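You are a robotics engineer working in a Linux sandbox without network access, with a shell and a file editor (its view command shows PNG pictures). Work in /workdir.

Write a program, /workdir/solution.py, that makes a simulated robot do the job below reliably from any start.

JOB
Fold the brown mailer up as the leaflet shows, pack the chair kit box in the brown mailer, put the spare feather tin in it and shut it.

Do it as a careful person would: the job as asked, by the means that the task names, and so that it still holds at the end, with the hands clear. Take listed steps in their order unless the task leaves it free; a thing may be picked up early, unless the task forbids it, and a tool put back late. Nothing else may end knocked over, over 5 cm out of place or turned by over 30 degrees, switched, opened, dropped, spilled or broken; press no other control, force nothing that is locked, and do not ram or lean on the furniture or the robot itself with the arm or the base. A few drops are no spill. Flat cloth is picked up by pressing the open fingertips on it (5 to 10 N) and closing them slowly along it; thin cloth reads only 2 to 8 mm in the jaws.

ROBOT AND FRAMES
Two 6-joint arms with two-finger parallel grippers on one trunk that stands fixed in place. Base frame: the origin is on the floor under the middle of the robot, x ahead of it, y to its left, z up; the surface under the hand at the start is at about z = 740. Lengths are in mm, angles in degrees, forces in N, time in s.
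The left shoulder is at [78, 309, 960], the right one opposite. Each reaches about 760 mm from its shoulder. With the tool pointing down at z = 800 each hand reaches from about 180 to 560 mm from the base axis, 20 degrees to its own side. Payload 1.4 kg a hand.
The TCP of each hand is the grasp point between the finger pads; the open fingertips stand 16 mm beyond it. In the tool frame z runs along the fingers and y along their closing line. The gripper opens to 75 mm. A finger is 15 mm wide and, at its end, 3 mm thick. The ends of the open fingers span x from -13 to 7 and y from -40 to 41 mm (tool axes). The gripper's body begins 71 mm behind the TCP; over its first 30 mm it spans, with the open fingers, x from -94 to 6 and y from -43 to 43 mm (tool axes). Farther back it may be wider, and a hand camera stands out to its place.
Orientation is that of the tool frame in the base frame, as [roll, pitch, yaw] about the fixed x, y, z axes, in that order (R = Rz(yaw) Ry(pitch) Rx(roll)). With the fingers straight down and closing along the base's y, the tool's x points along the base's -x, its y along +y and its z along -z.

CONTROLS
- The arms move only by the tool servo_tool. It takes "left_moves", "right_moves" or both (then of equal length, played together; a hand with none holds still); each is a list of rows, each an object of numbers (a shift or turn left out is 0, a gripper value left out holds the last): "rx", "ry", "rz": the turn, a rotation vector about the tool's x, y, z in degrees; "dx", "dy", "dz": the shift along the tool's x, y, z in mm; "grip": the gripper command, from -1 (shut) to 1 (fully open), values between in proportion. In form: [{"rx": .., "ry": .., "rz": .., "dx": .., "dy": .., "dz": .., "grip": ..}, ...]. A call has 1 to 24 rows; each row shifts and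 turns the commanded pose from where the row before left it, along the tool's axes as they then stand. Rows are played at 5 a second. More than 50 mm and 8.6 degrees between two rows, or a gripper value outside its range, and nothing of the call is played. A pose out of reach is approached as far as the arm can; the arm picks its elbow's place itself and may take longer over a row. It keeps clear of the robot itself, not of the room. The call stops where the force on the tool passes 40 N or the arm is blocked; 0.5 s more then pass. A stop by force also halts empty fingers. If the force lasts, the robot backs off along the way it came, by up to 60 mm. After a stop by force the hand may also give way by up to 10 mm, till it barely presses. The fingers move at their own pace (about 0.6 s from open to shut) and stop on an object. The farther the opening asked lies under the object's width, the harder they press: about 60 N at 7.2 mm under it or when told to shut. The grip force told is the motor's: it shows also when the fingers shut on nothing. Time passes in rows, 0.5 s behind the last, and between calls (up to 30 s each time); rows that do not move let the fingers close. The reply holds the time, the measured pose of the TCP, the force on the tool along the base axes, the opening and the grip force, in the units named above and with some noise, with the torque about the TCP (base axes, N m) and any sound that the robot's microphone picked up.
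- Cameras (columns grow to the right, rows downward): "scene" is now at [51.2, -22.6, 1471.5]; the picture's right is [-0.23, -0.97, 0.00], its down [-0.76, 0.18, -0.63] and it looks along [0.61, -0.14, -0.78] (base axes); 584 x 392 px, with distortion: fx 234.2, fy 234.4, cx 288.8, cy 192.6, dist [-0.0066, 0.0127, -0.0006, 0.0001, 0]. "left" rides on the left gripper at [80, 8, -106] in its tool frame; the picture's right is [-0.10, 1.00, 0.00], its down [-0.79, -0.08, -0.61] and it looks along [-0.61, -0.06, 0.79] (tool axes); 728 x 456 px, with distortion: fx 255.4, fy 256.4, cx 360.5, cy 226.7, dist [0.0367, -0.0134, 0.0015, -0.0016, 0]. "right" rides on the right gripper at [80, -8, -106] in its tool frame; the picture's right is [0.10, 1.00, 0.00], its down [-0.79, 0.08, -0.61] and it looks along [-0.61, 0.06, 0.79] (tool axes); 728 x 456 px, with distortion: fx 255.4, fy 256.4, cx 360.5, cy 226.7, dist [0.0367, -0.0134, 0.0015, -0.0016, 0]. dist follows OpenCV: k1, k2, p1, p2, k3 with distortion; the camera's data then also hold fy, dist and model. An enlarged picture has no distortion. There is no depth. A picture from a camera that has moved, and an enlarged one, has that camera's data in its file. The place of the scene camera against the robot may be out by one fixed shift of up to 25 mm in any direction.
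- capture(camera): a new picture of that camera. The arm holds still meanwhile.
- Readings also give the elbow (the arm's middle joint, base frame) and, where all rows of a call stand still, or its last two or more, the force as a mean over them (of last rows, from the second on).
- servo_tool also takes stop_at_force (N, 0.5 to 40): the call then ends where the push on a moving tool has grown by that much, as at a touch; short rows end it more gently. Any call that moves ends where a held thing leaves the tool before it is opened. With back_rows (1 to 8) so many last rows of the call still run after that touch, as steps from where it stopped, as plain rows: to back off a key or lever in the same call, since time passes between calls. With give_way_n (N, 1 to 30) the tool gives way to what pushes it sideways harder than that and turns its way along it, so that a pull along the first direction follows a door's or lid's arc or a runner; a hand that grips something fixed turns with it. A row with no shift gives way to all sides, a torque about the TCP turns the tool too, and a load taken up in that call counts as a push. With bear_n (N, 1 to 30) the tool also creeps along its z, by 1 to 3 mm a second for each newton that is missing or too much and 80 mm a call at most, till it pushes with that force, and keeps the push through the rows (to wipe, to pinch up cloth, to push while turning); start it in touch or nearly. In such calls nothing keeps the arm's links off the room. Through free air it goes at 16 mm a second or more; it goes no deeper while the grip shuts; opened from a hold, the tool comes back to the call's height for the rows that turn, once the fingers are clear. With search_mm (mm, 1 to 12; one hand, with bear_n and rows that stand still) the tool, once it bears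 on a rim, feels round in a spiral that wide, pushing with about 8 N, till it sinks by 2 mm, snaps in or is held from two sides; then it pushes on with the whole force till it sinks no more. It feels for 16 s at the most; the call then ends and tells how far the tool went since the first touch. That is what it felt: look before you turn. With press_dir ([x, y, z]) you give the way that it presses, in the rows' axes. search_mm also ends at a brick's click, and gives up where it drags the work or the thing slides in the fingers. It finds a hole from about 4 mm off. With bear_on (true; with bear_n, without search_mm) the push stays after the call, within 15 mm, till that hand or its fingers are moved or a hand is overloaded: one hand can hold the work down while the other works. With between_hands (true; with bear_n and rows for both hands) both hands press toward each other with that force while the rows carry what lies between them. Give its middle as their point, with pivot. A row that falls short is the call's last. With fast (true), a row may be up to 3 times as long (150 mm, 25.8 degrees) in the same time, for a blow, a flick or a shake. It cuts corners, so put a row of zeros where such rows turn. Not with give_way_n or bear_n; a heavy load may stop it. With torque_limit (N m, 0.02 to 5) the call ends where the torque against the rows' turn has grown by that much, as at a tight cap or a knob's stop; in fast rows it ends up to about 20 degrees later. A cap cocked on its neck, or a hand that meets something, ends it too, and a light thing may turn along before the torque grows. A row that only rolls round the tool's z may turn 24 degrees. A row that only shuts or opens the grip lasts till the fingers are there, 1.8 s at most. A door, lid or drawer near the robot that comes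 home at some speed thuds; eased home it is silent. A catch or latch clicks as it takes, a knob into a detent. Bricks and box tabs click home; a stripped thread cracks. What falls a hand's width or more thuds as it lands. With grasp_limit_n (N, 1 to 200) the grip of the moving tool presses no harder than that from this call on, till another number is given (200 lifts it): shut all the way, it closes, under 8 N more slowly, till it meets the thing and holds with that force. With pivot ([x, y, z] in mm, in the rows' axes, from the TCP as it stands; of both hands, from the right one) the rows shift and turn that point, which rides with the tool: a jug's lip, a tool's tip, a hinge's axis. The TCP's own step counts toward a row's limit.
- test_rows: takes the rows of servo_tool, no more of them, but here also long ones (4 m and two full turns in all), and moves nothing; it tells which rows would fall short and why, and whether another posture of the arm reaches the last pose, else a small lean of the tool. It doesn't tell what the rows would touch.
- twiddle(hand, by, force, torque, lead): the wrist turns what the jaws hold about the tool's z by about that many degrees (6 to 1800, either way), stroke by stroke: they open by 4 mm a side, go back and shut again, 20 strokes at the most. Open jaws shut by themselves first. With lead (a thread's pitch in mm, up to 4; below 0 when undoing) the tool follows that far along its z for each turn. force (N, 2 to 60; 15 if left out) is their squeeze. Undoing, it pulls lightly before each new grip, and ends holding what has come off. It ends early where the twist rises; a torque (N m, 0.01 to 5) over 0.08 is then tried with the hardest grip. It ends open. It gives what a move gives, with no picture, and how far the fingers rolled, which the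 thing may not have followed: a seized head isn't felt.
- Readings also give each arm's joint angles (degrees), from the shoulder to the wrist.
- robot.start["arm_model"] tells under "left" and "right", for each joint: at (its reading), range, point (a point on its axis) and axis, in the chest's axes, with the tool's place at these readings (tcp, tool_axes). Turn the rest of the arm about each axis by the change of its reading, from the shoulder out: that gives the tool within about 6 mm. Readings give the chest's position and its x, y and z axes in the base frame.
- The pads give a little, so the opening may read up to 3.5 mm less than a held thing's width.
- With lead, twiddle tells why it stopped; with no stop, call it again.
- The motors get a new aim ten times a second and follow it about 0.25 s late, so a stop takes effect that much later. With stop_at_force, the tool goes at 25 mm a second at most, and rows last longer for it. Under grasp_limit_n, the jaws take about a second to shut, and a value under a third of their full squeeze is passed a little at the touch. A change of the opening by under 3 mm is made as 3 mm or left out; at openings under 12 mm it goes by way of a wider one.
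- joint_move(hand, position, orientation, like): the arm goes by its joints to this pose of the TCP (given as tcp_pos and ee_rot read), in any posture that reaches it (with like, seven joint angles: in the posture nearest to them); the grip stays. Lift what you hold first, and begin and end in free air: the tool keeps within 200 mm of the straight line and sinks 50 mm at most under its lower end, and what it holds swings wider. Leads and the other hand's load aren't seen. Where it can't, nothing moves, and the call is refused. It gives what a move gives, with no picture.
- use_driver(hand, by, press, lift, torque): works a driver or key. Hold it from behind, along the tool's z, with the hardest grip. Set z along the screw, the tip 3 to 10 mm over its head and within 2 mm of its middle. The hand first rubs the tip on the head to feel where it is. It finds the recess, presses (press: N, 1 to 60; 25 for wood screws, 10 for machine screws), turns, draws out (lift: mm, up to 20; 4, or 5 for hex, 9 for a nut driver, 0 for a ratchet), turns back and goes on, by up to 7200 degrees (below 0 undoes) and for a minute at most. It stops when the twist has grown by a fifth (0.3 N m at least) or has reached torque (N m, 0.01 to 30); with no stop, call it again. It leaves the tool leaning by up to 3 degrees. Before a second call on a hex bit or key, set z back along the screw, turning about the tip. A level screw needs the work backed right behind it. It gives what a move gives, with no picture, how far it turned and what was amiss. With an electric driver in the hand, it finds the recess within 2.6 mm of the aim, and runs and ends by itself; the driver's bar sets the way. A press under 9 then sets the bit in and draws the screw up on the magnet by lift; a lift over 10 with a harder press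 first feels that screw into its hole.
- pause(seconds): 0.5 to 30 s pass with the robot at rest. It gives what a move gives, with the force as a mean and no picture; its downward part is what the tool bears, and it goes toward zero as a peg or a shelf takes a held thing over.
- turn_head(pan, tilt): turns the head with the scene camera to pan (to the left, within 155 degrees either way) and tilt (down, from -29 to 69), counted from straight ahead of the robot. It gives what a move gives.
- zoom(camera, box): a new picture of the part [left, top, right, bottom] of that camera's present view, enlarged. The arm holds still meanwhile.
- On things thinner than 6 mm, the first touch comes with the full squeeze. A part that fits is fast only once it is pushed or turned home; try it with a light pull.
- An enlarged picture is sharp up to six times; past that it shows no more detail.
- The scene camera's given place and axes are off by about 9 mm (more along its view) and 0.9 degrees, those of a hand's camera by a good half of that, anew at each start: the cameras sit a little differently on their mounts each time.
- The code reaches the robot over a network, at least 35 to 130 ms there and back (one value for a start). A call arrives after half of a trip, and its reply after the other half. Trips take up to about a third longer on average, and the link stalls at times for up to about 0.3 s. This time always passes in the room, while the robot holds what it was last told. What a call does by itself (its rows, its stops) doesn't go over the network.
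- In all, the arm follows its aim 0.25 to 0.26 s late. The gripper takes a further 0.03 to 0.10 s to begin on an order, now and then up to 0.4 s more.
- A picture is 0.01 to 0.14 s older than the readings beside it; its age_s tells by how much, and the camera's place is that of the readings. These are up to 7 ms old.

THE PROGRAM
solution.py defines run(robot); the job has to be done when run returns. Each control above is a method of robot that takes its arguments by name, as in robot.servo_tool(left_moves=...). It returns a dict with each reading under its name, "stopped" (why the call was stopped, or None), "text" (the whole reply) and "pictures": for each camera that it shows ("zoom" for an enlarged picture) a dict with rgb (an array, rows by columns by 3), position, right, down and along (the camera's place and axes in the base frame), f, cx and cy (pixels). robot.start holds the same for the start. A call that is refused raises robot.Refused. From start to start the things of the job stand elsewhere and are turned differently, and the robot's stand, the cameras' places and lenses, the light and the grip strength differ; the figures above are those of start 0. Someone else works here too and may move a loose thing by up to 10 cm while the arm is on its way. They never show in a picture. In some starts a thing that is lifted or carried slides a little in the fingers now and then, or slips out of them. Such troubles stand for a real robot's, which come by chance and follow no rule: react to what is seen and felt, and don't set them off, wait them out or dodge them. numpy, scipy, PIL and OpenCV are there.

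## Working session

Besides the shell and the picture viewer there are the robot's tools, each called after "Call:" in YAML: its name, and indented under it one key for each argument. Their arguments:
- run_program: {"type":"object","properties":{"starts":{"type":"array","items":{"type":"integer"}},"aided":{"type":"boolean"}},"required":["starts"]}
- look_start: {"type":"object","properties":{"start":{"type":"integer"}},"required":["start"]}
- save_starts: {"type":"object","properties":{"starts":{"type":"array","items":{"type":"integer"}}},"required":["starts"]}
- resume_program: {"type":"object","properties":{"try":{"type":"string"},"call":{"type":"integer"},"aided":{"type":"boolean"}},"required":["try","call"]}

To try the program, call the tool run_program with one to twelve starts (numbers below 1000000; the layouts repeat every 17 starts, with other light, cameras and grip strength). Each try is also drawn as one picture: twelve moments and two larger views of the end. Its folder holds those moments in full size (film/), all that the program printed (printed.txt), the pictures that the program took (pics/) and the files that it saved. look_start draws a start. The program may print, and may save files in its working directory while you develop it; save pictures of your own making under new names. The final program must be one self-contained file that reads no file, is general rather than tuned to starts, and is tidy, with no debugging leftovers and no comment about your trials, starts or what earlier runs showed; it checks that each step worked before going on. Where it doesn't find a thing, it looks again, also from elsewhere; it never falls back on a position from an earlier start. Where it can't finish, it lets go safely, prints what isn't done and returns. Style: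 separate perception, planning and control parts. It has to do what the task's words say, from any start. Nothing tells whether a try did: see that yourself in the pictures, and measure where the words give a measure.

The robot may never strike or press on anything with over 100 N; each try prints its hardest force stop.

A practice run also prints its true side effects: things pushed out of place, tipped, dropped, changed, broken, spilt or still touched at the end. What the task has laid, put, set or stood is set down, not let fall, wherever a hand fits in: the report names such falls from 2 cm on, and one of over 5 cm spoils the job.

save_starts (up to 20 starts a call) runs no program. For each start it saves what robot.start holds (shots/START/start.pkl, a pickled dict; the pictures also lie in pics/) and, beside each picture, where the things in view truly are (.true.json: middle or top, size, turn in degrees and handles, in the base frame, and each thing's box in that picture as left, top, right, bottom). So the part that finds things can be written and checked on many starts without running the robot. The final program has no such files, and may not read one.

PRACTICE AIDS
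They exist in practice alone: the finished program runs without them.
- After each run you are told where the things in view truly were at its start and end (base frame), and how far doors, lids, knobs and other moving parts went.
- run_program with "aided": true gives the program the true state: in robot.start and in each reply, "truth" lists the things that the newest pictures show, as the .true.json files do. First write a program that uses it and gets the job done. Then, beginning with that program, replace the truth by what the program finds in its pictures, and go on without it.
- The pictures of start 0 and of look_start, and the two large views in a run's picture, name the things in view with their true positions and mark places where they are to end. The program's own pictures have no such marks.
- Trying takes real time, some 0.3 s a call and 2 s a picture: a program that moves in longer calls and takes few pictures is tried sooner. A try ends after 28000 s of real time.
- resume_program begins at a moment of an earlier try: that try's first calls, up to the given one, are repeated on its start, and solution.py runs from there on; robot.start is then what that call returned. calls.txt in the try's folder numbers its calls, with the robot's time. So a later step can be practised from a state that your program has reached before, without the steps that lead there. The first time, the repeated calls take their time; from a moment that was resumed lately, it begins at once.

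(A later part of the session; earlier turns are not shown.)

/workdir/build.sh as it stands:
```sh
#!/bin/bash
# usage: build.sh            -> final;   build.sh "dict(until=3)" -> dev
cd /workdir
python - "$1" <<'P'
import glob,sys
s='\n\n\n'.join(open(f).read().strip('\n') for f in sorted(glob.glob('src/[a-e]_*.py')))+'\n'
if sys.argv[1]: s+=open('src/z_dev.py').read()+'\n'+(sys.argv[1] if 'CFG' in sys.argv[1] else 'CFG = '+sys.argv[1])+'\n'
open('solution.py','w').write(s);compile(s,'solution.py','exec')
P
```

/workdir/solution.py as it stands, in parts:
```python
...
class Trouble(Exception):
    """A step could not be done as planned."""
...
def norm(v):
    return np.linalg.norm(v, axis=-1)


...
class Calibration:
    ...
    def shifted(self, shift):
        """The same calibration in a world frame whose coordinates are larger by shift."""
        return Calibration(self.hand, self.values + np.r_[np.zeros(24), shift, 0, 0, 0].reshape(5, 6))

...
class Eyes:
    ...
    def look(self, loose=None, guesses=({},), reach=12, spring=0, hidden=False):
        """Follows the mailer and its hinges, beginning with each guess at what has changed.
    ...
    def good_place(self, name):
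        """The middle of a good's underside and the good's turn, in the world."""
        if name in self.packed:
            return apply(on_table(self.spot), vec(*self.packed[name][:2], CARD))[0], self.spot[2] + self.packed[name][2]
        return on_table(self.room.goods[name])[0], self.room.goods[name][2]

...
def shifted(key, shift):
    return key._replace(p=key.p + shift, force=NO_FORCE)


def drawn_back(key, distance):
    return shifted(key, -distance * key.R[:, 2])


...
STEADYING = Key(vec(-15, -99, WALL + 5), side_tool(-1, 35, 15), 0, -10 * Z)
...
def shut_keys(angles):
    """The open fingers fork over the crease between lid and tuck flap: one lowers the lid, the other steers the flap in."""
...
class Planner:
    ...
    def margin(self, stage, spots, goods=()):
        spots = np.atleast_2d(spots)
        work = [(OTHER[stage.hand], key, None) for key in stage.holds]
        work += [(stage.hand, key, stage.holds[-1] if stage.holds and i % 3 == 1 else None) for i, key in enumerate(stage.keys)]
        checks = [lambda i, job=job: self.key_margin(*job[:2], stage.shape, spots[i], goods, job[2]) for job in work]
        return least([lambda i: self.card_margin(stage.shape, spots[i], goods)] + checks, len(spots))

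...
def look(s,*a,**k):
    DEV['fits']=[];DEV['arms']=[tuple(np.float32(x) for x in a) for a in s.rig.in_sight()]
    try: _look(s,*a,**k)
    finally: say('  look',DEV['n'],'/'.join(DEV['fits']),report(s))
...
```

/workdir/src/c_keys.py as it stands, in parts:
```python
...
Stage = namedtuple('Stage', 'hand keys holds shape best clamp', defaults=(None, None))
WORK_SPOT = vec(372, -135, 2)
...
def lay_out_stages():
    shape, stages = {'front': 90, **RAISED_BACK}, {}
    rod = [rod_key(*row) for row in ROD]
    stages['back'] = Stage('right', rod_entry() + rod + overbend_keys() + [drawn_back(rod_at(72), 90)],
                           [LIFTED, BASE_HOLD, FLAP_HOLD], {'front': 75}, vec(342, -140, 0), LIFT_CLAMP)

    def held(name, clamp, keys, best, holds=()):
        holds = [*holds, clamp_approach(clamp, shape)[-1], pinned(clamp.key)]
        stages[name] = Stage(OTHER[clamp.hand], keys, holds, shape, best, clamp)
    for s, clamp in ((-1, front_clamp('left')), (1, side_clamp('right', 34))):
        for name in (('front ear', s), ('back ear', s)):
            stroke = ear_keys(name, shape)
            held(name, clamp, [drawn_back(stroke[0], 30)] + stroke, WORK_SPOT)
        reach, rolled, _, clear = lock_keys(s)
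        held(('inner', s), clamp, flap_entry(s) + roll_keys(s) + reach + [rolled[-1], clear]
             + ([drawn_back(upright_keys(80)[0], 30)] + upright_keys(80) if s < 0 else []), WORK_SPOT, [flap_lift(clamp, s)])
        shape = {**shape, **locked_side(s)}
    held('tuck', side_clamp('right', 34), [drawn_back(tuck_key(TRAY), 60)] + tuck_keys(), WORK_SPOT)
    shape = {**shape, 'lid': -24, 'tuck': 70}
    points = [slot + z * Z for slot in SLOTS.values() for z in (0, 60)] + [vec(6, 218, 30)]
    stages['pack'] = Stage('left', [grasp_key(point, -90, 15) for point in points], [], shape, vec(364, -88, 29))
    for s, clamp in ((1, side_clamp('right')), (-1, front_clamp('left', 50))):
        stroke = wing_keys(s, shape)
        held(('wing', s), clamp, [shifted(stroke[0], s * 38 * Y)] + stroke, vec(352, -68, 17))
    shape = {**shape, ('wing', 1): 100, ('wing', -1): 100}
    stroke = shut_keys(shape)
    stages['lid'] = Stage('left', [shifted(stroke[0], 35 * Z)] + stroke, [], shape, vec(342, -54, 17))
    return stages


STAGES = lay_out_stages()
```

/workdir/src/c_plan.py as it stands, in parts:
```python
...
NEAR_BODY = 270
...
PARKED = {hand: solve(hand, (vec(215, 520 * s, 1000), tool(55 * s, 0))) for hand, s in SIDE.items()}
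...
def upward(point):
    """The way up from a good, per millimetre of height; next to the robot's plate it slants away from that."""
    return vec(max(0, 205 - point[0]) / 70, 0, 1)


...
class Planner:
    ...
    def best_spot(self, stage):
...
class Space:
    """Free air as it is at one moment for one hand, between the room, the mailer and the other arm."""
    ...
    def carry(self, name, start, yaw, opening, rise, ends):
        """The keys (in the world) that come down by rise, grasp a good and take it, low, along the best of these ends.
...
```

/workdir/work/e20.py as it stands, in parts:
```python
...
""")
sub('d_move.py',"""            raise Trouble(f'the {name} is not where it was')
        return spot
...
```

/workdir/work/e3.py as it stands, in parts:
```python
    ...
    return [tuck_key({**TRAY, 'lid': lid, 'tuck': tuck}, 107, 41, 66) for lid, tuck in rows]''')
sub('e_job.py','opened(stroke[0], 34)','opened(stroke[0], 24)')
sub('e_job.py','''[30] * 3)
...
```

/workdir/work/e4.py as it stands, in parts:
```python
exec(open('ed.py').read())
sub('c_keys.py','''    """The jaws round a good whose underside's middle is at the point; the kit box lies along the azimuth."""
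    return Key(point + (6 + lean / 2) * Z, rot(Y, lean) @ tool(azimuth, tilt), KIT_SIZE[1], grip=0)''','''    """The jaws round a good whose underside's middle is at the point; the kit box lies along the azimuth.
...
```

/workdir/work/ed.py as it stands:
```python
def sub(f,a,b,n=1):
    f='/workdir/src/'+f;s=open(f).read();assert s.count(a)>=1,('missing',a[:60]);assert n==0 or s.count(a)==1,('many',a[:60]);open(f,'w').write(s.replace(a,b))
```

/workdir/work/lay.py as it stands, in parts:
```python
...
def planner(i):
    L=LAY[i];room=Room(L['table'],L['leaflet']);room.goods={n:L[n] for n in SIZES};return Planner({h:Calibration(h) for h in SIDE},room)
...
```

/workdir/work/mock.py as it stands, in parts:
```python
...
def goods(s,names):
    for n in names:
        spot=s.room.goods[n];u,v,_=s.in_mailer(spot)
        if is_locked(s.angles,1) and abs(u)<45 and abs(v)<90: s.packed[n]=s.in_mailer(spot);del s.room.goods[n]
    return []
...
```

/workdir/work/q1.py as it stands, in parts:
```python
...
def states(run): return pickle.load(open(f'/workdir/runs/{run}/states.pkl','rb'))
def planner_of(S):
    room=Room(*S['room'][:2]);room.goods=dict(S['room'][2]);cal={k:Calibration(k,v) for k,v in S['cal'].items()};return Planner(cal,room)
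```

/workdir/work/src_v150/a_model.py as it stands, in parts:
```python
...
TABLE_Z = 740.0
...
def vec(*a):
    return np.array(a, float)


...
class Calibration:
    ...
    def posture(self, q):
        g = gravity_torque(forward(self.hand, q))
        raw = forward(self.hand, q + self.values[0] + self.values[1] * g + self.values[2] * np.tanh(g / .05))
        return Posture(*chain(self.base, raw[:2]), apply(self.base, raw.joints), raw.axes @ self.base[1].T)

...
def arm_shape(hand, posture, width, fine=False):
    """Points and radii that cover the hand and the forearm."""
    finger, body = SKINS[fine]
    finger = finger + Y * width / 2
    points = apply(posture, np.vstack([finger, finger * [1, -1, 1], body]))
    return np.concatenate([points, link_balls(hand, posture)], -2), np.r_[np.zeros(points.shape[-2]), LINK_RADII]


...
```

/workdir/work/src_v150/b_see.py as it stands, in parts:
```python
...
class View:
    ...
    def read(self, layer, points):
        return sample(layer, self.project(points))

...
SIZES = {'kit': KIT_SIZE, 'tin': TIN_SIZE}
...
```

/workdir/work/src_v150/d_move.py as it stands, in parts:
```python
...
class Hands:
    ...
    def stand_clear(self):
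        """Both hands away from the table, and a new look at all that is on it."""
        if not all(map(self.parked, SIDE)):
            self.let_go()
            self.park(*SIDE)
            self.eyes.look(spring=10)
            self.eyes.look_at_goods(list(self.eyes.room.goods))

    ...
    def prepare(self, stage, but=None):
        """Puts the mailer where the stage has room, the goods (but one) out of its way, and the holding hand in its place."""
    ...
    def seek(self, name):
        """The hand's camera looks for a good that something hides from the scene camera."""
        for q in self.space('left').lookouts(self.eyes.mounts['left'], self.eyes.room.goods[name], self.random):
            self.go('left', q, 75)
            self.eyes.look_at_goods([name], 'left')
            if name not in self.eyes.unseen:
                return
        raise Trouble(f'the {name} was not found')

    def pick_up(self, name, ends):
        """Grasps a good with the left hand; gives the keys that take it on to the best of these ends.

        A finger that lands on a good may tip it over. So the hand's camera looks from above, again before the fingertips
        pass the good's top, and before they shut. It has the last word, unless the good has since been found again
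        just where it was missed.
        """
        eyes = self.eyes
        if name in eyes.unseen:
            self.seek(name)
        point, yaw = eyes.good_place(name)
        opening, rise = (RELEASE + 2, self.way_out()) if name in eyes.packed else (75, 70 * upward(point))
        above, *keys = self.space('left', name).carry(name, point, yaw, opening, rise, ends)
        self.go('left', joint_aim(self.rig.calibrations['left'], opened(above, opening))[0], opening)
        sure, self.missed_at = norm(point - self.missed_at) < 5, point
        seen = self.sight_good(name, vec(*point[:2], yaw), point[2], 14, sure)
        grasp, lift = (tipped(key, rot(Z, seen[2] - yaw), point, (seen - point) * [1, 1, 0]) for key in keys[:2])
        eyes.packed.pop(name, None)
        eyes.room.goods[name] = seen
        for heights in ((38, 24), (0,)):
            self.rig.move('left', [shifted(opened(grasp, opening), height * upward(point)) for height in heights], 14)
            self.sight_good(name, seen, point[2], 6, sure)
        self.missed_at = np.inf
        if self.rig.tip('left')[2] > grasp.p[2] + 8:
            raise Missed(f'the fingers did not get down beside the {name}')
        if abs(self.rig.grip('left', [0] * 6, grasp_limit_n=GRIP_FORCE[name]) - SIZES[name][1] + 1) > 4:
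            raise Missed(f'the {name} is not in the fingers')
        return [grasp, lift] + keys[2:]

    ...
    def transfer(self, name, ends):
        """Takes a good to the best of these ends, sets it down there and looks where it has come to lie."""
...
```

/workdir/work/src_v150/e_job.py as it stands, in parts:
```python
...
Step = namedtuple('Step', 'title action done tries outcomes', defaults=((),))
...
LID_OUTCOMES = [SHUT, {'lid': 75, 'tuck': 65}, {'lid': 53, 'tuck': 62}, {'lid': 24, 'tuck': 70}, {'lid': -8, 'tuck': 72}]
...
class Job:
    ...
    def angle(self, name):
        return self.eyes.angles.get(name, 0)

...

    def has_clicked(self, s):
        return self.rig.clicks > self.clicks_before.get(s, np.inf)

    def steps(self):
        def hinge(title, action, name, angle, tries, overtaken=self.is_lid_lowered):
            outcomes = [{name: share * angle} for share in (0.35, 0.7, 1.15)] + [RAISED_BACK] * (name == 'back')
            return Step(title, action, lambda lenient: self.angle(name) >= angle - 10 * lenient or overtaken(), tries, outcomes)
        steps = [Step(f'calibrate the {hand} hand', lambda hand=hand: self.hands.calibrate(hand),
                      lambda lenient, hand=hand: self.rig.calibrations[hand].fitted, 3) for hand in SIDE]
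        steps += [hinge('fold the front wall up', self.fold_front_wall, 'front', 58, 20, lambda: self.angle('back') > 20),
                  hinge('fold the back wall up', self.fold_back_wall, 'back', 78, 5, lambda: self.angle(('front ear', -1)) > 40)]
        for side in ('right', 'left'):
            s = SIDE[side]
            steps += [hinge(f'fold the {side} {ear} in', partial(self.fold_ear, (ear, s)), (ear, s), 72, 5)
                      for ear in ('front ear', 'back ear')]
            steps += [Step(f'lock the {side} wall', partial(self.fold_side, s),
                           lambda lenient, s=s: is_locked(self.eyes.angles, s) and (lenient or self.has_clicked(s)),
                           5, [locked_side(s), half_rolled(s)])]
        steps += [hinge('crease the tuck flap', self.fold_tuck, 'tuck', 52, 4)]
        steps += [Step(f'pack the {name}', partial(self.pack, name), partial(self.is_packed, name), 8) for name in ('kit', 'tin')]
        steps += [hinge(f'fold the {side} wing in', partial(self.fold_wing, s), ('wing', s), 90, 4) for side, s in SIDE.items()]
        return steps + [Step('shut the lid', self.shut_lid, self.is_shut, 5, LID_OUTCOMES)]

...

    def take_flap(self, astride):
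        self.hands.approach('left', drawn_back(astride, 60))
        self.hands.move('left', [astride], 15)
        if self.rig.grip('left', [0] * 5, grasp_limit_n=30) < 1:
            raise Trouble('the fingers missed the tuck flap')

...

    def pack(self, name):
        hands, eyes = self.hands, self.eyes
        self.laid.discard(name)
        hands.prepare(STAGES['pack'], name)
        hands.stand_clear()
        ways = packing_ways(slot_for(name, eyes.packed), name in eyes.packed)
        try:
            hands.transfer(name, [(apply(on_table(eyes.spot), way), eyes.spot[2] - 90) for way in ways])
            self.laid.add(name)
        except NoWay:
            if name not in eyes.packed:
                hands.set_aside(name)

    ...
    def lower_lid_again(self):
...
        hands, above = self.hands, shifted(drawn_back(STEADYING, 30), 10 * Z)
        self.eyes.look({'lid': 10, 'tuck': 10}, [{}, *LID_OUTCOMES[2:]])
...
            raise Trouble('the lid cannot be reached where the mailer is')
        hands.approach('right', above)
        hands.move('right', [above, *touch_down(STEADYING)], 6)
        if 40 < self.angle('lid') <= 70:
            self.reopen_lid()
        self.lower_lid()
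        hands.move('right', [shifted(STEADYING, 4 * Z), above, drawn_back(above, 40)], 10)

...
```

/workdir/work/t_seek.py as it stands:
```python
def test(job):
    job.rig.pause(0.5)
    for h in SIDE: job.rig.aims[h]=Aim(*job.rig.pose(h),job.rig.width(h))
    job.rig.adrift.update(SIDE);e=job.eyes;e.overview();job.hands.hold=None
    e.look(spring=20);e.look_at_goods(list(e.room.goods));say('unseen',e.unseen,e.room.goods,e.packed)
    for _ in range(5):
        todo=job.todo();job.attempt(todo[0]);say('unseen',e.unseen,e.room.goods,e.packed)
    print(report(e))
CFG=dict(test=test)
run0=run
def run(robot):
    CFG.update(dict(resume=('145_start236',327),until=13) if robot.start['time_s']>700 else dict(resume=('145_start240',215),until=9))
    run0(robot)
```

```bash
cd /workdir/work; cat > e5.py <<'E'
exec(open('ed.py').read())
sub('c_keys.py','''    shape = {**shape, 'lid': -24, 'tuck': 70}
''','''    shape = {**shape, 'lid': -24, 'tuck': 70}
    stages['aside'] = Stage('left', [], [], shape, WORK_SPOT - 50 * Y)
''')
sub('e_job.py','''        steps += [hinge('fold the front wall up',''','''        steps += [Step(f'draw the {name} out from under the robot', partial(self.draw_out, name),
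                       lambda lenient, name=name: lenient or not self.is_under_plate(name), 4) for name in SIZES]
        steps += [hinge('fold the front wall up',''')
sub('e_job.py','''    def has_clicked(self, s):''','''    def is_under_plate(self, name):
        return name in self.eyes.room.goods and self.eyes.room.goods[name][0] < 170

    def has_clicked(self, s):''')
sub('e_job.py','''    def pack(self, name):''','''    def draw_out(self, name):
        """The hand has to lie far back to get under the robot's plate; the mailer may have to make room for that first."""
        self.hands.stand_clear()
        point = vec(NEAR_BODY - 55, self.eyes.room.goods[name][1], TABLE_Z)
        try:
            self.hands.transfer(name, [([point + 30 * Z, point - 2 * Z], None)])
        except NoWay:
            if self.angle('back') > 60:
                self.hands.prepare(STAGES['aside'], name)

    def pack(self, name):''')
E
python e5.py; grep -n "STAGES.values\|STAGES.items" ../src/*.py; cat > q_deep2.py <<'E'
exec(open('q1.py').read())
import time
S=states('145_start236')[327];P=planner_of(S);c=P.calibrations['left']
other=arm_shape('right',P.calibrations['right'].posture(PARKED['right']),75,True)
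for x,y in ((136,94),(141,94),(146,94),(155,94),(165,94),(145,200),(148,20),(150,300)):
    P.room.goods={'tin':vec(x,y,0)};sp=Space(P,'left',P.best_spot(STAGES['aside']),S['angles'],other,[]);pt=vec(x,y,TABLE_Z);out=[];t=time.time()
    p=vec(215,y,TABLE_Z)
    try:
        k=sp.carry('tin',pt,0,75,70*upward(pt),[([p+30*Z,p-2*Z],None)]);out.append((k[1].R[:,2].round(2)*100,k[-1].p))
    except NoWay: out.append(None)
    print(x,y,out,round(time.time()-t,1))
E
python q_deep2.py
```

```text
../src/c_plan.py:125:                      for stage in STAGES.values() if stage.hand == 'left' for key in stage.keys])
136 94 [None] 0.3
141 94 [(array([-66.,   0., -75.]), array([218. ,  96.5, 749.9]))] 0.4
146 94 [(array([-67.,   0., -74.]), array([215.,  94., 744.]))] 0.4
155 94 [(array([-57.,   0., -82.]), array([217.1,  94. , 747.1]))] 0.4
165 94 [(array([-26.,   0., -97.]), array([215.,  94., 744.]))] 0.4
145 200 [None] 0.4
148 20 [None] 0.4
150 300 [None] 0.4
```

```bash
cd /workdir; sed -i 's/until=13/until=15/; s/until=9/until=11/; s/range(5)/range(7)/' work/t_seek.py; ./build.sh "$(cat work/t_seek.py)"
```

```text
(no output)
```

Call:
resume_program:
  try: "144_start236"
  call: 335
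  aided: true

```text
start 236: the program ran to its end; ended at 985 s after 104 calls; force stops 0; side effects: none; picture: runs/152_start236/film.png
truly, at the start (base frame, mm): brown mailer middle [264.0, -251.0, 741.0], turned -67.0 degrees; chair kit box middle [335.0, 213.0, 751.0], turned 108.0 degrees; brown mailer inside top [268.0, -250.0, 743.0], turned -67.0 degrees; spare feather tin middle [201.0, 95.0, 749.0], turned -12.0 degrees; brown mailer back wall middle [341.0, -218.0, 741.0], turned to -0.0 degrees (shut 90.0, open 0.0); brown mailer left inner wall middle [182.0, -61.0, 741.0], turned to -0.0 degrees (shut 90.0, open 0.0); brown mailer left back ear middle [291.0, -106.0, 741.0], turned to 0.0 degrees (shut 90.0, open 0.0); brown mailer left lid wing middle [370.0, -79.0, 741.0], turned to 0.0 degrees (shut 90.0, open 0.0); brown mailer left wall top middle [196.0, -93.0, 741.0], turned to -0.0 degrees (shut 90.0, open 0.0); brown mailer right back ear middle [389.0, -331.0, 741.0], turned to 0.0 degrees (shut 90.0, open 0.0); brown mailer lid middle [417.0, -185.0, 741.0], turned to -0.0 degrees (shut 90.0, open 0.0); brown mailer front wall middle [187.0, -284.0, 741.0], turned to 0.0 degrees (shut 90.0, open 0.0); brown mailer left outer wall middle [210.0, -126.0, 741.0], turned to -0.0 degrees (shut 90.0, open 0.0); brown mailer right outer wall middle [318.0, -376.0, 741.0], turned to -0.0 degrees (shut 90.0, open 0.0); brown mailer right lid wing middle [463.0, -291.0, 741.0], turned to 0.0 degrees (shut 90.0, open 0.0); brown mailer right wall top middle [333.0, -409.0, 741.0], turned to -0.0 degrees (shut 90.0, open 0.0)
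truly, at the end (base frame, mm): brown mailer middle [366.0, -92.0, 741.0], turned -62.0 degrees; chair kit box middle [378.0, -113.0, 754.0], turned 118.0 degrees; brown mailer inside top [370.0, -90.0, 743.0], turned -62.0 degrees; spare feather tin middle [338.0, -44.0, 752.0], turned 0.0 degrees; brown mailer right wall top middle [414.0, -180.0, 807.0], turned to 88.5 degrees (shut 90.0, open 0.0)
truly, parts that move: brown mailer back wall turns from 90 (shut) to 0 (open) degrees: -0 at the start, -0 to 89.3 on the way, 89.3 at the end; brown mailer left inner wall turns from 90 (shut) to 0 (open) degrees: -0 at the start, -0 to 89.4 on the way, 89.4 at the end; brown mailer left back ear turns from 90 (shut) to 0 (open) degrees: 0 at the start, 0 to 89.4 on the way, 89.4 at the end; brown mailer left lid wing turns from 90 (shut) to 0 (open) degrees: 0 at the start, 0 to 1.2 on the way, 1.2 at the end; brown mailer left wall top turns from 90 (shut) to 0 (open) degrees: -0 at the start, -0 to 90 on the way, 89.9 at the end; brown mailer right back ear turns from 90 (shut) to 0 (open) degrees: 0 at the start, 0 to 89.4 on the way, 89.4 at the end; brown mailer lid turns from 90 (shut) to 0 (open) degrees: -0 at the start, -24.4 to -0 on the way, -24.1 at the end; brown mailer front wall turns from 90 (shut) to 0 (open) degrees: 0 at the start, 0 to 89.5 on the way, 89.5 at the end
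14 Trouble in the step "pack the tin": no way was found to carry the tin
3 3 Trouble in the step "draw the tin out from under the robot": the tin is not where it was
3 3 14 GAVE UP until
```

```bash
cd /workdir; R=$(ls -dt runs/*start236 | head -1); echo $R; cat $R/dev.txt | grep -v "^ look\| park \|anchor" | cut -c1-150 | tail -70
```

```text
runs/152_start236
  356 take r 16 tip [-7 -100 33] lead [1 -0 -1] 0.1 F [-0 0 0] w 8.8
  357 take r 8 tip [-7 -100 33] lead [1 0 -1] 0.1 F [-1 0 0] w 8.8
  358 take r 4 tip [-7 -99 32] lead [-15 2 -16] 3.2 F [-1 0 10] w 8.8
 carry 359 [372 -185 2]
 MOVED 360 chair kit box [373 -106 754] [-2 -99 0]
  360 carry r 18 tip [-93 -172 36] lead [-13 4 -17] 2.7 F [-1 1 16] w 8.8
  362 let_go r 16 tip [-29 -104 92] lead [2 0 1] 0.3 F [2 -0 -2] w 39.8
 good 366 tin [197 411 0] 0.16 e[54.8 316.7 0 ]
unseen {'tin'} {'tin': array([146.8, 94.6, 0 ])} {'kit': array([-0.6, -22.8, -90.9])}
STEP 3 draw the tin out from under the robot call 366 t=858.6 real 87 {'kit': array([-0.6, -22.8, -90.9])}
  367 seek l 24 tip [-133 266 102] lead [-0 1 0] 0.5 F [1 -1 1] w 74.8
 good 368 tin [142 94 0] 0.52 e[-0.2 -0.3 0 ]
  369 pick_up l 16 tip [-148 279 84] lead [-1 2 -2] 0.3 F [3 -3 -2] w 74.8
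 good 370 tin [149 99 0] 0.32 e[6.8 4.2 0 ]
  371 pick_up l 4 tip [-182 287 38] lead [-1 1 -2] 0.4 F [1 0 2] w 74.8
 good 372 tin [146 97 0] 0.27 e[3.3 2.2 0 ]
TROUBLE 372 the tin is not where it was ['transfer', 'transfer', 'pick_up', 'sight_good']
  373 back_off l 10 tip [-146 283 97] lead [2 1 2] 0.4 F [-0 -0 -2] w 74.8
 good 378 tin [143 397 0] 0.13 e[0.8 302.7 0 ]
unseen {'tin'} {'tin': array([149.3, 98.6, 0 ])} {'kit': array([-0.6, -22.8, -90.9])}
STEP 3 draw the tin out from under the robot call 378 t=879.5 real 105 {'kit': array([-0.6, -22.8, -90.9])}
  380 seek l 25 tip [-136 275 103] lead [-1 0 0] 0.1 F [-2 3 0] w 74.8
 good 381 tin [140 94 0] 0.76 e[-2.2 -0.8 0 ]
unseen set() {'tin': array([140.3, 93.6, 0 ])} {'kit': array([-0.6, -22.8, -90.9])}
STEP 3 draw the tin out from under the robot call 381 t=887.7 real 109 {'kit': array([-0.6, -22.8, -90.9])}
 good 385 tin [195 411 0] 0.16 e[52.3 316.7 0 ]
  387 seek l 26 tip [-154 256 146] lead [-4 -1 0] 0.5 F [-2 1 0] w 74.8
 good 388 tin [142 95 0] 0.84 e[-0.7 0.2 0 ]
  389 pick_up l 19 tip [-149 281 82] lead [-0 2 -1] 0.2 F [-3 1 1] w 74.8
 good 390 tin [149 98 0] 0.30 e[6.3 3.2 0 ]
  391 pick_up l 5 tip [-188 283 38] lead [-2 1 -3] 0.4 F [1 1 1] w 74.8
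 good 392 tin [147 95 0] 0.31 e[4.3 0.2 0 ]
  393 pick_up l 2 tip [-209 284 13] lead [-3 1 -1] 0.4 F [1 1 2] w 74.8
 good 394 tin [145 97 0] 0.12 e[2.8 2.7 0 ]
  395 pick_up l 6 tip [-211 283 13] lead [-1 1 -1] 0.2 F [0 -0 1] w 43.8
  396 transfer l 20 tip [-139 284 29] lead [-1 -0 -1] 0.5 F [-0 1 1] w 43.8
  397 transfer l 4 tip [-140 282 13] lead [-0 2 -3] 0.2 F [-1 1 3] w 43.8
  398 transfer l 3 tip [-137 281 12] lead [-2 2 -3] 0.2 F [1 -0 3] w 54.8
  399 transfer l 6 tip [-159 284 95] lead [-1 -0 0] 0.2 F [5 -1 -1] w 54.8
 good 402 tin [218 91 0] 0.82 e[4.2 -1.6 -0 ]
unseen set() {'tin': array([217.8, 91.1, 0 ])} {'kit': array([-0.6, -22.8, -90.9])}
STEP 14 pack the tin call 402 t=925.9 real 136 {'kit': array([-0.6, -22.8, -90.9])}
 take 402 ('right', 'side', -6, 20, 0)
 MOVED 403 spare feather tin [149 97 749] [71 -3 0]
  403 approach r 5 tip [-114 -236 134] lead [2 0 1] 0.1 F [2 -2 2] w 39.8
  404 approach r 5 tip [-28 -99 92] lead [-0 -1 1] 0.1 F [5 0 -1] w 39.8
  406 take r 16 tip [-6 -99 32] lead [-0 -1 0] 0.3 F [-0 -0 -0] w 8.8
  407 take r 8 tip [-6 -99 32] lead [-0 -1 0] 0.1 F [1 0 -0] w 8.8
  408 take r 3 tip [-6 -100 32] lead [-15 -1 -12] 3.0 F [3 1 8] w 8.8
 carry 409 [364 -88 29]
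 MOVED 410 chair kit box [371 -205 754] [6 91 0]
  410 carry r 11 tip [36 -3 32] lead [-14 -3 -17] 2.8 F [0 -0 10] w 8.8
  412 let_go r 17 tip [-26 -96 91] lead [0 -1 2] 0.3 F [3 1 -1] w 40.3
 good 415 tin [217 94 0] 0.82 e[3.2 0.9 -0 ]
  416 pick_up l 13 tip [-36 230 76] lead [-3 3 -0] 0.5 F [0 -3 0] w 74.8
 good 417 tin [217 93 0] 0.81 e[3.2 0.4 -0 ]
  418 pick_up l 3 tip [-38 229 32] lead [-1 4 -2] 0.3 F [1 1 1] w 74.8
 good 419 tin [216 93 0] 0.81 e[2.2 0.4 -0 ]
  420 pick_up l 2 tip [-39 231 9] lead [0 2 -3] 0.3 F [-1 1 1] w 74.8
 good 421 tin [215 93 0] 0.85 e[1.7 0.4 -0 ]
  422 pick_up l 6 tip [-38 231 7] lead [-0 2 -1] 0.4 F [1 -2 1] w 44.0
  424 transfer l 30 tip [-2 54 29] lead [2 2 -4] 0.3 F [1 -3 1] w 44.0
  425 transfer l 4 tip [-1 53 10] lead [1 3 -3] 0.3 F [0 0 1] w 44.0
  426 transfer l 3 tip [-1 54 9] lead [1 2 -2] 0.2 F [-0 1 1] w 55.0
  427 transfer l 6 tip [-19 56 89] lead [-1 0 3] 0.3 F [1 -2 -2] w 55.0
 good 431 tin [336 -45 0] 0.95 e[1.8 -2.2 -0 ]
 good 431 tin [334 -45 0] 0.95 e[0.3 -1.7 -0 ]
unseen set() {} {'kit': array([-0.6, -22.8, -90.9]), 'tin': array([-2.7, 55.1, -29 ])}
GAVE UP until
END 431 984.1 real 185 [363 -92 29] e[0.5 -1.2 -0 ] fr90? ba89? li-23? tu68? lfe90? lbe90? lo90? lt90? li90? rfe90? rbe90? ro90? rt90 ri90? rw2?
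```

```bash
cd /workdir/work; cat > e6.py <<'E'
exec(open('ed.py').read())
sub('d_move.py','''            if name not in self.eyes.unseen:
                return
        raise Trouble(f'the {name} was not found')
''','''            if name not in self.eyes.unseen:
                break
''')
sub('d_move.py','''sure, self.missed_at = norm(point - self.missed_at) < 5, point''','''sure, self.missed_at = name not in eyes.unseen and norm(point - self.missed_at) < 5, point''')
sub('e_job.py','''        return name in self.eyes.room.goods and self.eyes.room.goods[name][0] < 170''','''        goods = self.eyes.room.goods if self.eyes.room else {}
        return name in goods and goods[name][0] < 170''')
sub('e_job.py','lenient or not self.is_under_plate(name), 4)','lenient or not self.is_under_plate(name), 6)')
sub('e_job.py','''        hands, above = self.hands, shifted(drawn_back(STEADYING, 30), 10 * Z)
        self.eyes.look({'lid': 10, 'tuck': 10}, [{}, *LID_OUTCOMES[2:]])
        if hands.planner.margin(Stage('left', shut_keys(self.eyes.angles), [STEADYING], self.eyes.angles), self.eyes.spot)[0] < -12:
''','''        hands, eyes, above = self.hands, self.eyes, shifted(drawn_back(STEADYING, 30), 10 * Z)
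        hands.stand_clear()
        eyes.look({'lid': 10, 'tuck': 10}, [{}, *LID_OUTCOMES[2:]])
        if hands.planner.margin(Stage('left', shut_keys(eyes.angles), [STEADYING], eyes.angles), eyes.spot)[0] < -12:
''')
sub('e_job.py','''    def take_flap(self, astride):''','''    def take_flap(self, astride):''')
E
python e6.py; cd ..; ./build.sh; awk 'length>132{print FILENAME": "FNR": "length}' solution.py; python -m pyflakes solution.py 2>/dev/null | head; diff work/final_v141.py solution.py | grep '^[<>]' | cut -c1-140 | sed -n 1,400p | grep '^>' | tail -125; cat > work/q_chk.py <<'E'
exec(open('/workdir/work/q1.py').read())
S=states('145_start242')[342];P=planner_of(S)
for spot in ((342,-54,17),(366,-66,15),(380,-70,12),(330,-40,22),(400,-70,15)):
    print(spot,[P.margin(Stage('left',shut_keys(a),h,a),vec(*spot))[0].round() for a in ({**S['angles'],'lid':55,'tuck':58},{**S['angles'],'lid':75,'tuck':100}) for h in ([],[STEADYING])])
E
python work/q_chk.py
```

```text
> 
> 
> def reopen_keys(angles):
>     """By the end of its flap the lid is drawn upright, and then let forward again to where it will rest."""
>     rows = (angles['lid'], angles['tuck']), (30, 74), (10, 86), (-18, 100), (15, 76)
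>     return [tuck_key({**TRAY, 'lid': lid, 'tuck': tuck}, 107, 41, 66) for lid, tuck in rows]
> 
> 
>     """The jaws round a good whose underside's middle is at the point; the kit box lies along the azimuth.
> 
>     Tilted far back, the fingers have to stay higher and stop short, or their backs would touch the table.
>     """
>     short = max(0, -28 - tilt) * rot(Z, azimuth) @ (0.3, 0, 0.45)
>     return Key(point + short + (6 + lean / 2) * Z, rot(Y, lean) @ tool(azimuth, tilt), KIT_SIZE[1], grip=0)
>     stages['aside'] = Stage('left', [], [], shape, WORK_SPOT - 50 * Y)
> def upward(point):
>     """The way up from a good, per millimetre of height; next to the robot's plate it slants away from that."""
>     return vec(max(0, 205 - point[0]) / 70, 0, 1)
> 
> 
>     def lookouts(self, mount, spot, random):
>         """Some joint angles from which the hand's camera looks back at a spot, against the scene camera's view."""
>         n = 4000
>         R = rot(Z, random.uniform(-180, 180, n)) @ rot(Y, 180 - random.uniform(0, 45, n)) @ rot(Z, random.uniform(-180, 180, n))
>         along = turn(R, mount[1] @ (0, -sind(22), cosd(22)))
>         target = on_table(spot)[0] + random.uniform([-70, -60, 0], [20, 60, 0], (n, 3))
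>         p = target - along * random.uniform(220, 320, (n, 1)) - R @ mount[0]
>         q = self.calibration.joints_for((p, R))
>         slant = np.where((joint_margin(q) > 8) & (p[:, 2] > TABLE_Z + 75) & (along[:, 2] < -0.5), along[:, 0], 0)
>         q = q[np.argsort(slant)[:min(150, (slant < -0.3).sum())]]
>         chosen = []
>         for candidate in q[self.clearance(q, 75) > 22]:
>             if all(np.abs(candidate - other).max() > 35 for other in chosen):
>                 chosen.append(candidate)
>         return chosen[:4]
> 
>         slants = list(product((15, 0, 28), (0, 7) if start[0] < NEAR_BODY + 50 else (0,)))
>         if upward(start)[0] > 0:
>             slants += [(0, 14), *product((-15, -28), (0, 7, 14)), (-35, 0), (-41, 0)]
>             low = np.linspace(start + 30 * upward(start), points[0], 8)
>             for (tilt, lean), turned in product(slants, turns):
>                     cost = abs(spin) / 60 + norm(np.diff(way, axis=0)).sum() / 150 + (tilt > 20 or tilt < -30) * 2 + lean / 2
>         costs[trunk_gap('left', q[:, 1], opening) <= 3] = np.inf
>             raise Missed(f'the {name} is not where it was')
>     def seek(self, name):
>         """The hand's camera looks for a good that something hides from the scene camera."""
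>         for q in self.space('left').lookouts(self.eyes.mounts['left'], self.eyes.room.goods[name], self.random):
>             self.go('left', q, 75)
>             self.eyes.look_at_goods([name], 'left')
>             if name not in self.eyes.unseen:
>                 break
> 
>         pass the good's top, and before they shut. It has the last word, unless the good has since been found again
>         just where it was missed.
>         if name in eyes.unseen:
>             self.seek(name)
>         opening, rise = (RELEASE + 2, self.way_out()) if name in eyes.packed else (75, 70 * upward(point))
>         sure, self.missed_at = name not in eyes.unseen and norm(point - self.missed_at) < 5, point
>             self.rig.move('left', [shifted(opened(grasp, opening), height * upward(point)) for height in heights], 14)
>             raise Missed(f'the fingers did not get down beside the {name}')
>             raise Missed(f'the {name} is not in the fingers')
>         self.stalled, self.clicks_before, self.laid, self.free_misses = False, {}, set(), 8
>     def is_under_plate(self, name):
>         goods = self.eyes.room.goods if self.eyes.room else {}
>         return name in goods and goods[name][0] < 170
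> 
>         steps += [Step(f'draw the {name} out from under the robot', partial(self.draw_out, name),
>                        lambda lenient, name=name: lenient or not self.is_under_plate(name), 6) for name in SIZES]
>             if isinstance(trouble, Missed) and self.free_misses:
>                 self.free_misses -= 1
>                 self.tries[step.title] -= 1
>     def take_flap(self, astride):
>         self.hands.approach('left', drawn_back(astride, 60))
>         self.hands.move('left', [astride], 15)
>         if self.rig.grip('left', [0] * 5, grasp_limit_n=30) < 1:
>             raise Trouble('the fingers missed the tuck flap')
> 
>         self.take_flap(opened(tuck_key(self.eyes.angles), 40))
>     def draw_out(self, name):
>         """The hand has to lie far back to get under the robot's plate; the mailer may have to make room for that first."""
>         self.hands.stand_clear()
>         point = vec(NEAR_BODY - 55, self.eyes.room.goods[name][1], TABLE_Z)
>         try:
>             self.hands.transfer(name, [([point + 30 * Z, point - 2 * Z], None)])
>         except NoWay:
>             if self.angle('back') > 60:
>                 self.hands.prepare(STAGES['aside'], name)
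> 
>     def reopen_lid(self):
>         """A lid that stands half way down is too low for its flap to be swung in."""
>         hands, (*stroke, end) = self.hands, reopen_keys(self.eyes.angles)
>         self.take_flap(opened(stroke[0], 24))
>         hands.move('left', stroke, 9)
>         self.rig.pause(6)
>         hands.move('left', [stroke[-1], end], 9)
>         self.rig.grip('left', [20] * 3)
>         hands.move('left', [drawn_back(opened(end, 20), 60)], 15)
>         self.eyes.angles.update(lid=end.card['lid'], tuck=end.card['tuck'])
>         hands.park('left')
>         self.eyes.look({'lid': 15, 'tuck': 15})
> 
>     def lower_lid(self):
>         hands, stroke = self.hands, shut_keys(self.eyes.angles)
> 
>     def lower_lid_again(self):
>         """The mailer can no longer be gripped, so the right hand presses on its wall to keep it from sliding or tipping."""
>         hands, eyes, above = self.hands, self.eyes, shifted(drawn_back(STEADYING, 30), 10 * Z)
>         hands.stand_clear()
>         eyes.look({'lid': 10, 'tuck': 10}, [{}, *LID_OUTCOMES[2:]])
>         if hands.planner.margin(Stage('left', shut_keys(eyes.angles), [STEADYING], eyes.angles), eyes.spot)[0] < -12:
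>             raise Trouble('the lid cannot be reached where the mailer is')
>         hands.approach('right', above)
>         hands.move('right', [above, *touch_down(STEADYING)], 6)
>         if 40 < self.angle('lid') <= 70:
>             self.reopen_lid()
>         self.lower_lid()
>         hands.move('right', [shifted(STEADYING, 4 * Z), above, drawn_back(above, 40)], 10)
> 
>     def shut_lid(self):
>         if self.is_lid_lowered():
>             self.lower_lid_again()
>         else:
>             self.hands.prepare(STAGES['lid'])
>             self.lower_lid()
>         self.hands.park('left', 'right')
(342, -54, 17) [np.float64(10.0), np.float64(10.0), np.float64(10.0), np.float64(10.0)]
(366, -66, 15) [np.float64(10.0), np.float64(10.0), np.float64(10.0), np.float64(10.0)]
(380, -70, 12) [np.float64(10.0), np.float64(10.0), np.float64(10.0), np.float64(10.0)]
(330, -40, 22) [np.float64(10.0), np.float64(10.0), np.float64(10.0), np.float64(10.0)]
(400, -70, 15) [np.float64(10.0), np.float64(10.0), np.float64(10.0), np.float64(10.0)]
```

```bash
cd /workdir/work; python - <<'E'
exec(open('ed.py').read())
sub('e_job.py','self.eyes.room.goods[name][1], TABLE_Z)','self.eyes.good_place(name)[0][1], TABLE_Z)')
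E
cd ..; ./build.sh; cp solution.py work/final_v153.py; cp -r src work/src_v153; tail -18 solution.py; grep -c "" solution.py; grep -n "open(\|pickle\|truth\|DEV" solution.py
```

```text
            self.lower_lid()
        self.hands.park('left', 'right')
        self.eyes.look({'lid': 15}, LID_OUTCOMES)


def run(robot):
    job = Job(robot)
    try:
        job.survey()
        job.work()
    except (Trouble, robot.Refused) as trouble:
        print('Giving up:', trouble)
    if job.hands:
        with suppress(Trouble, robot.Refused):
            job.hands.let_go()
            job.hands.park(*SIDE)
    todo = job.todo()
    print('Not done: ' + '; '.join(step.title for step in todo) if todo else 'The mailer is folded, packed and shut.')
2449
```

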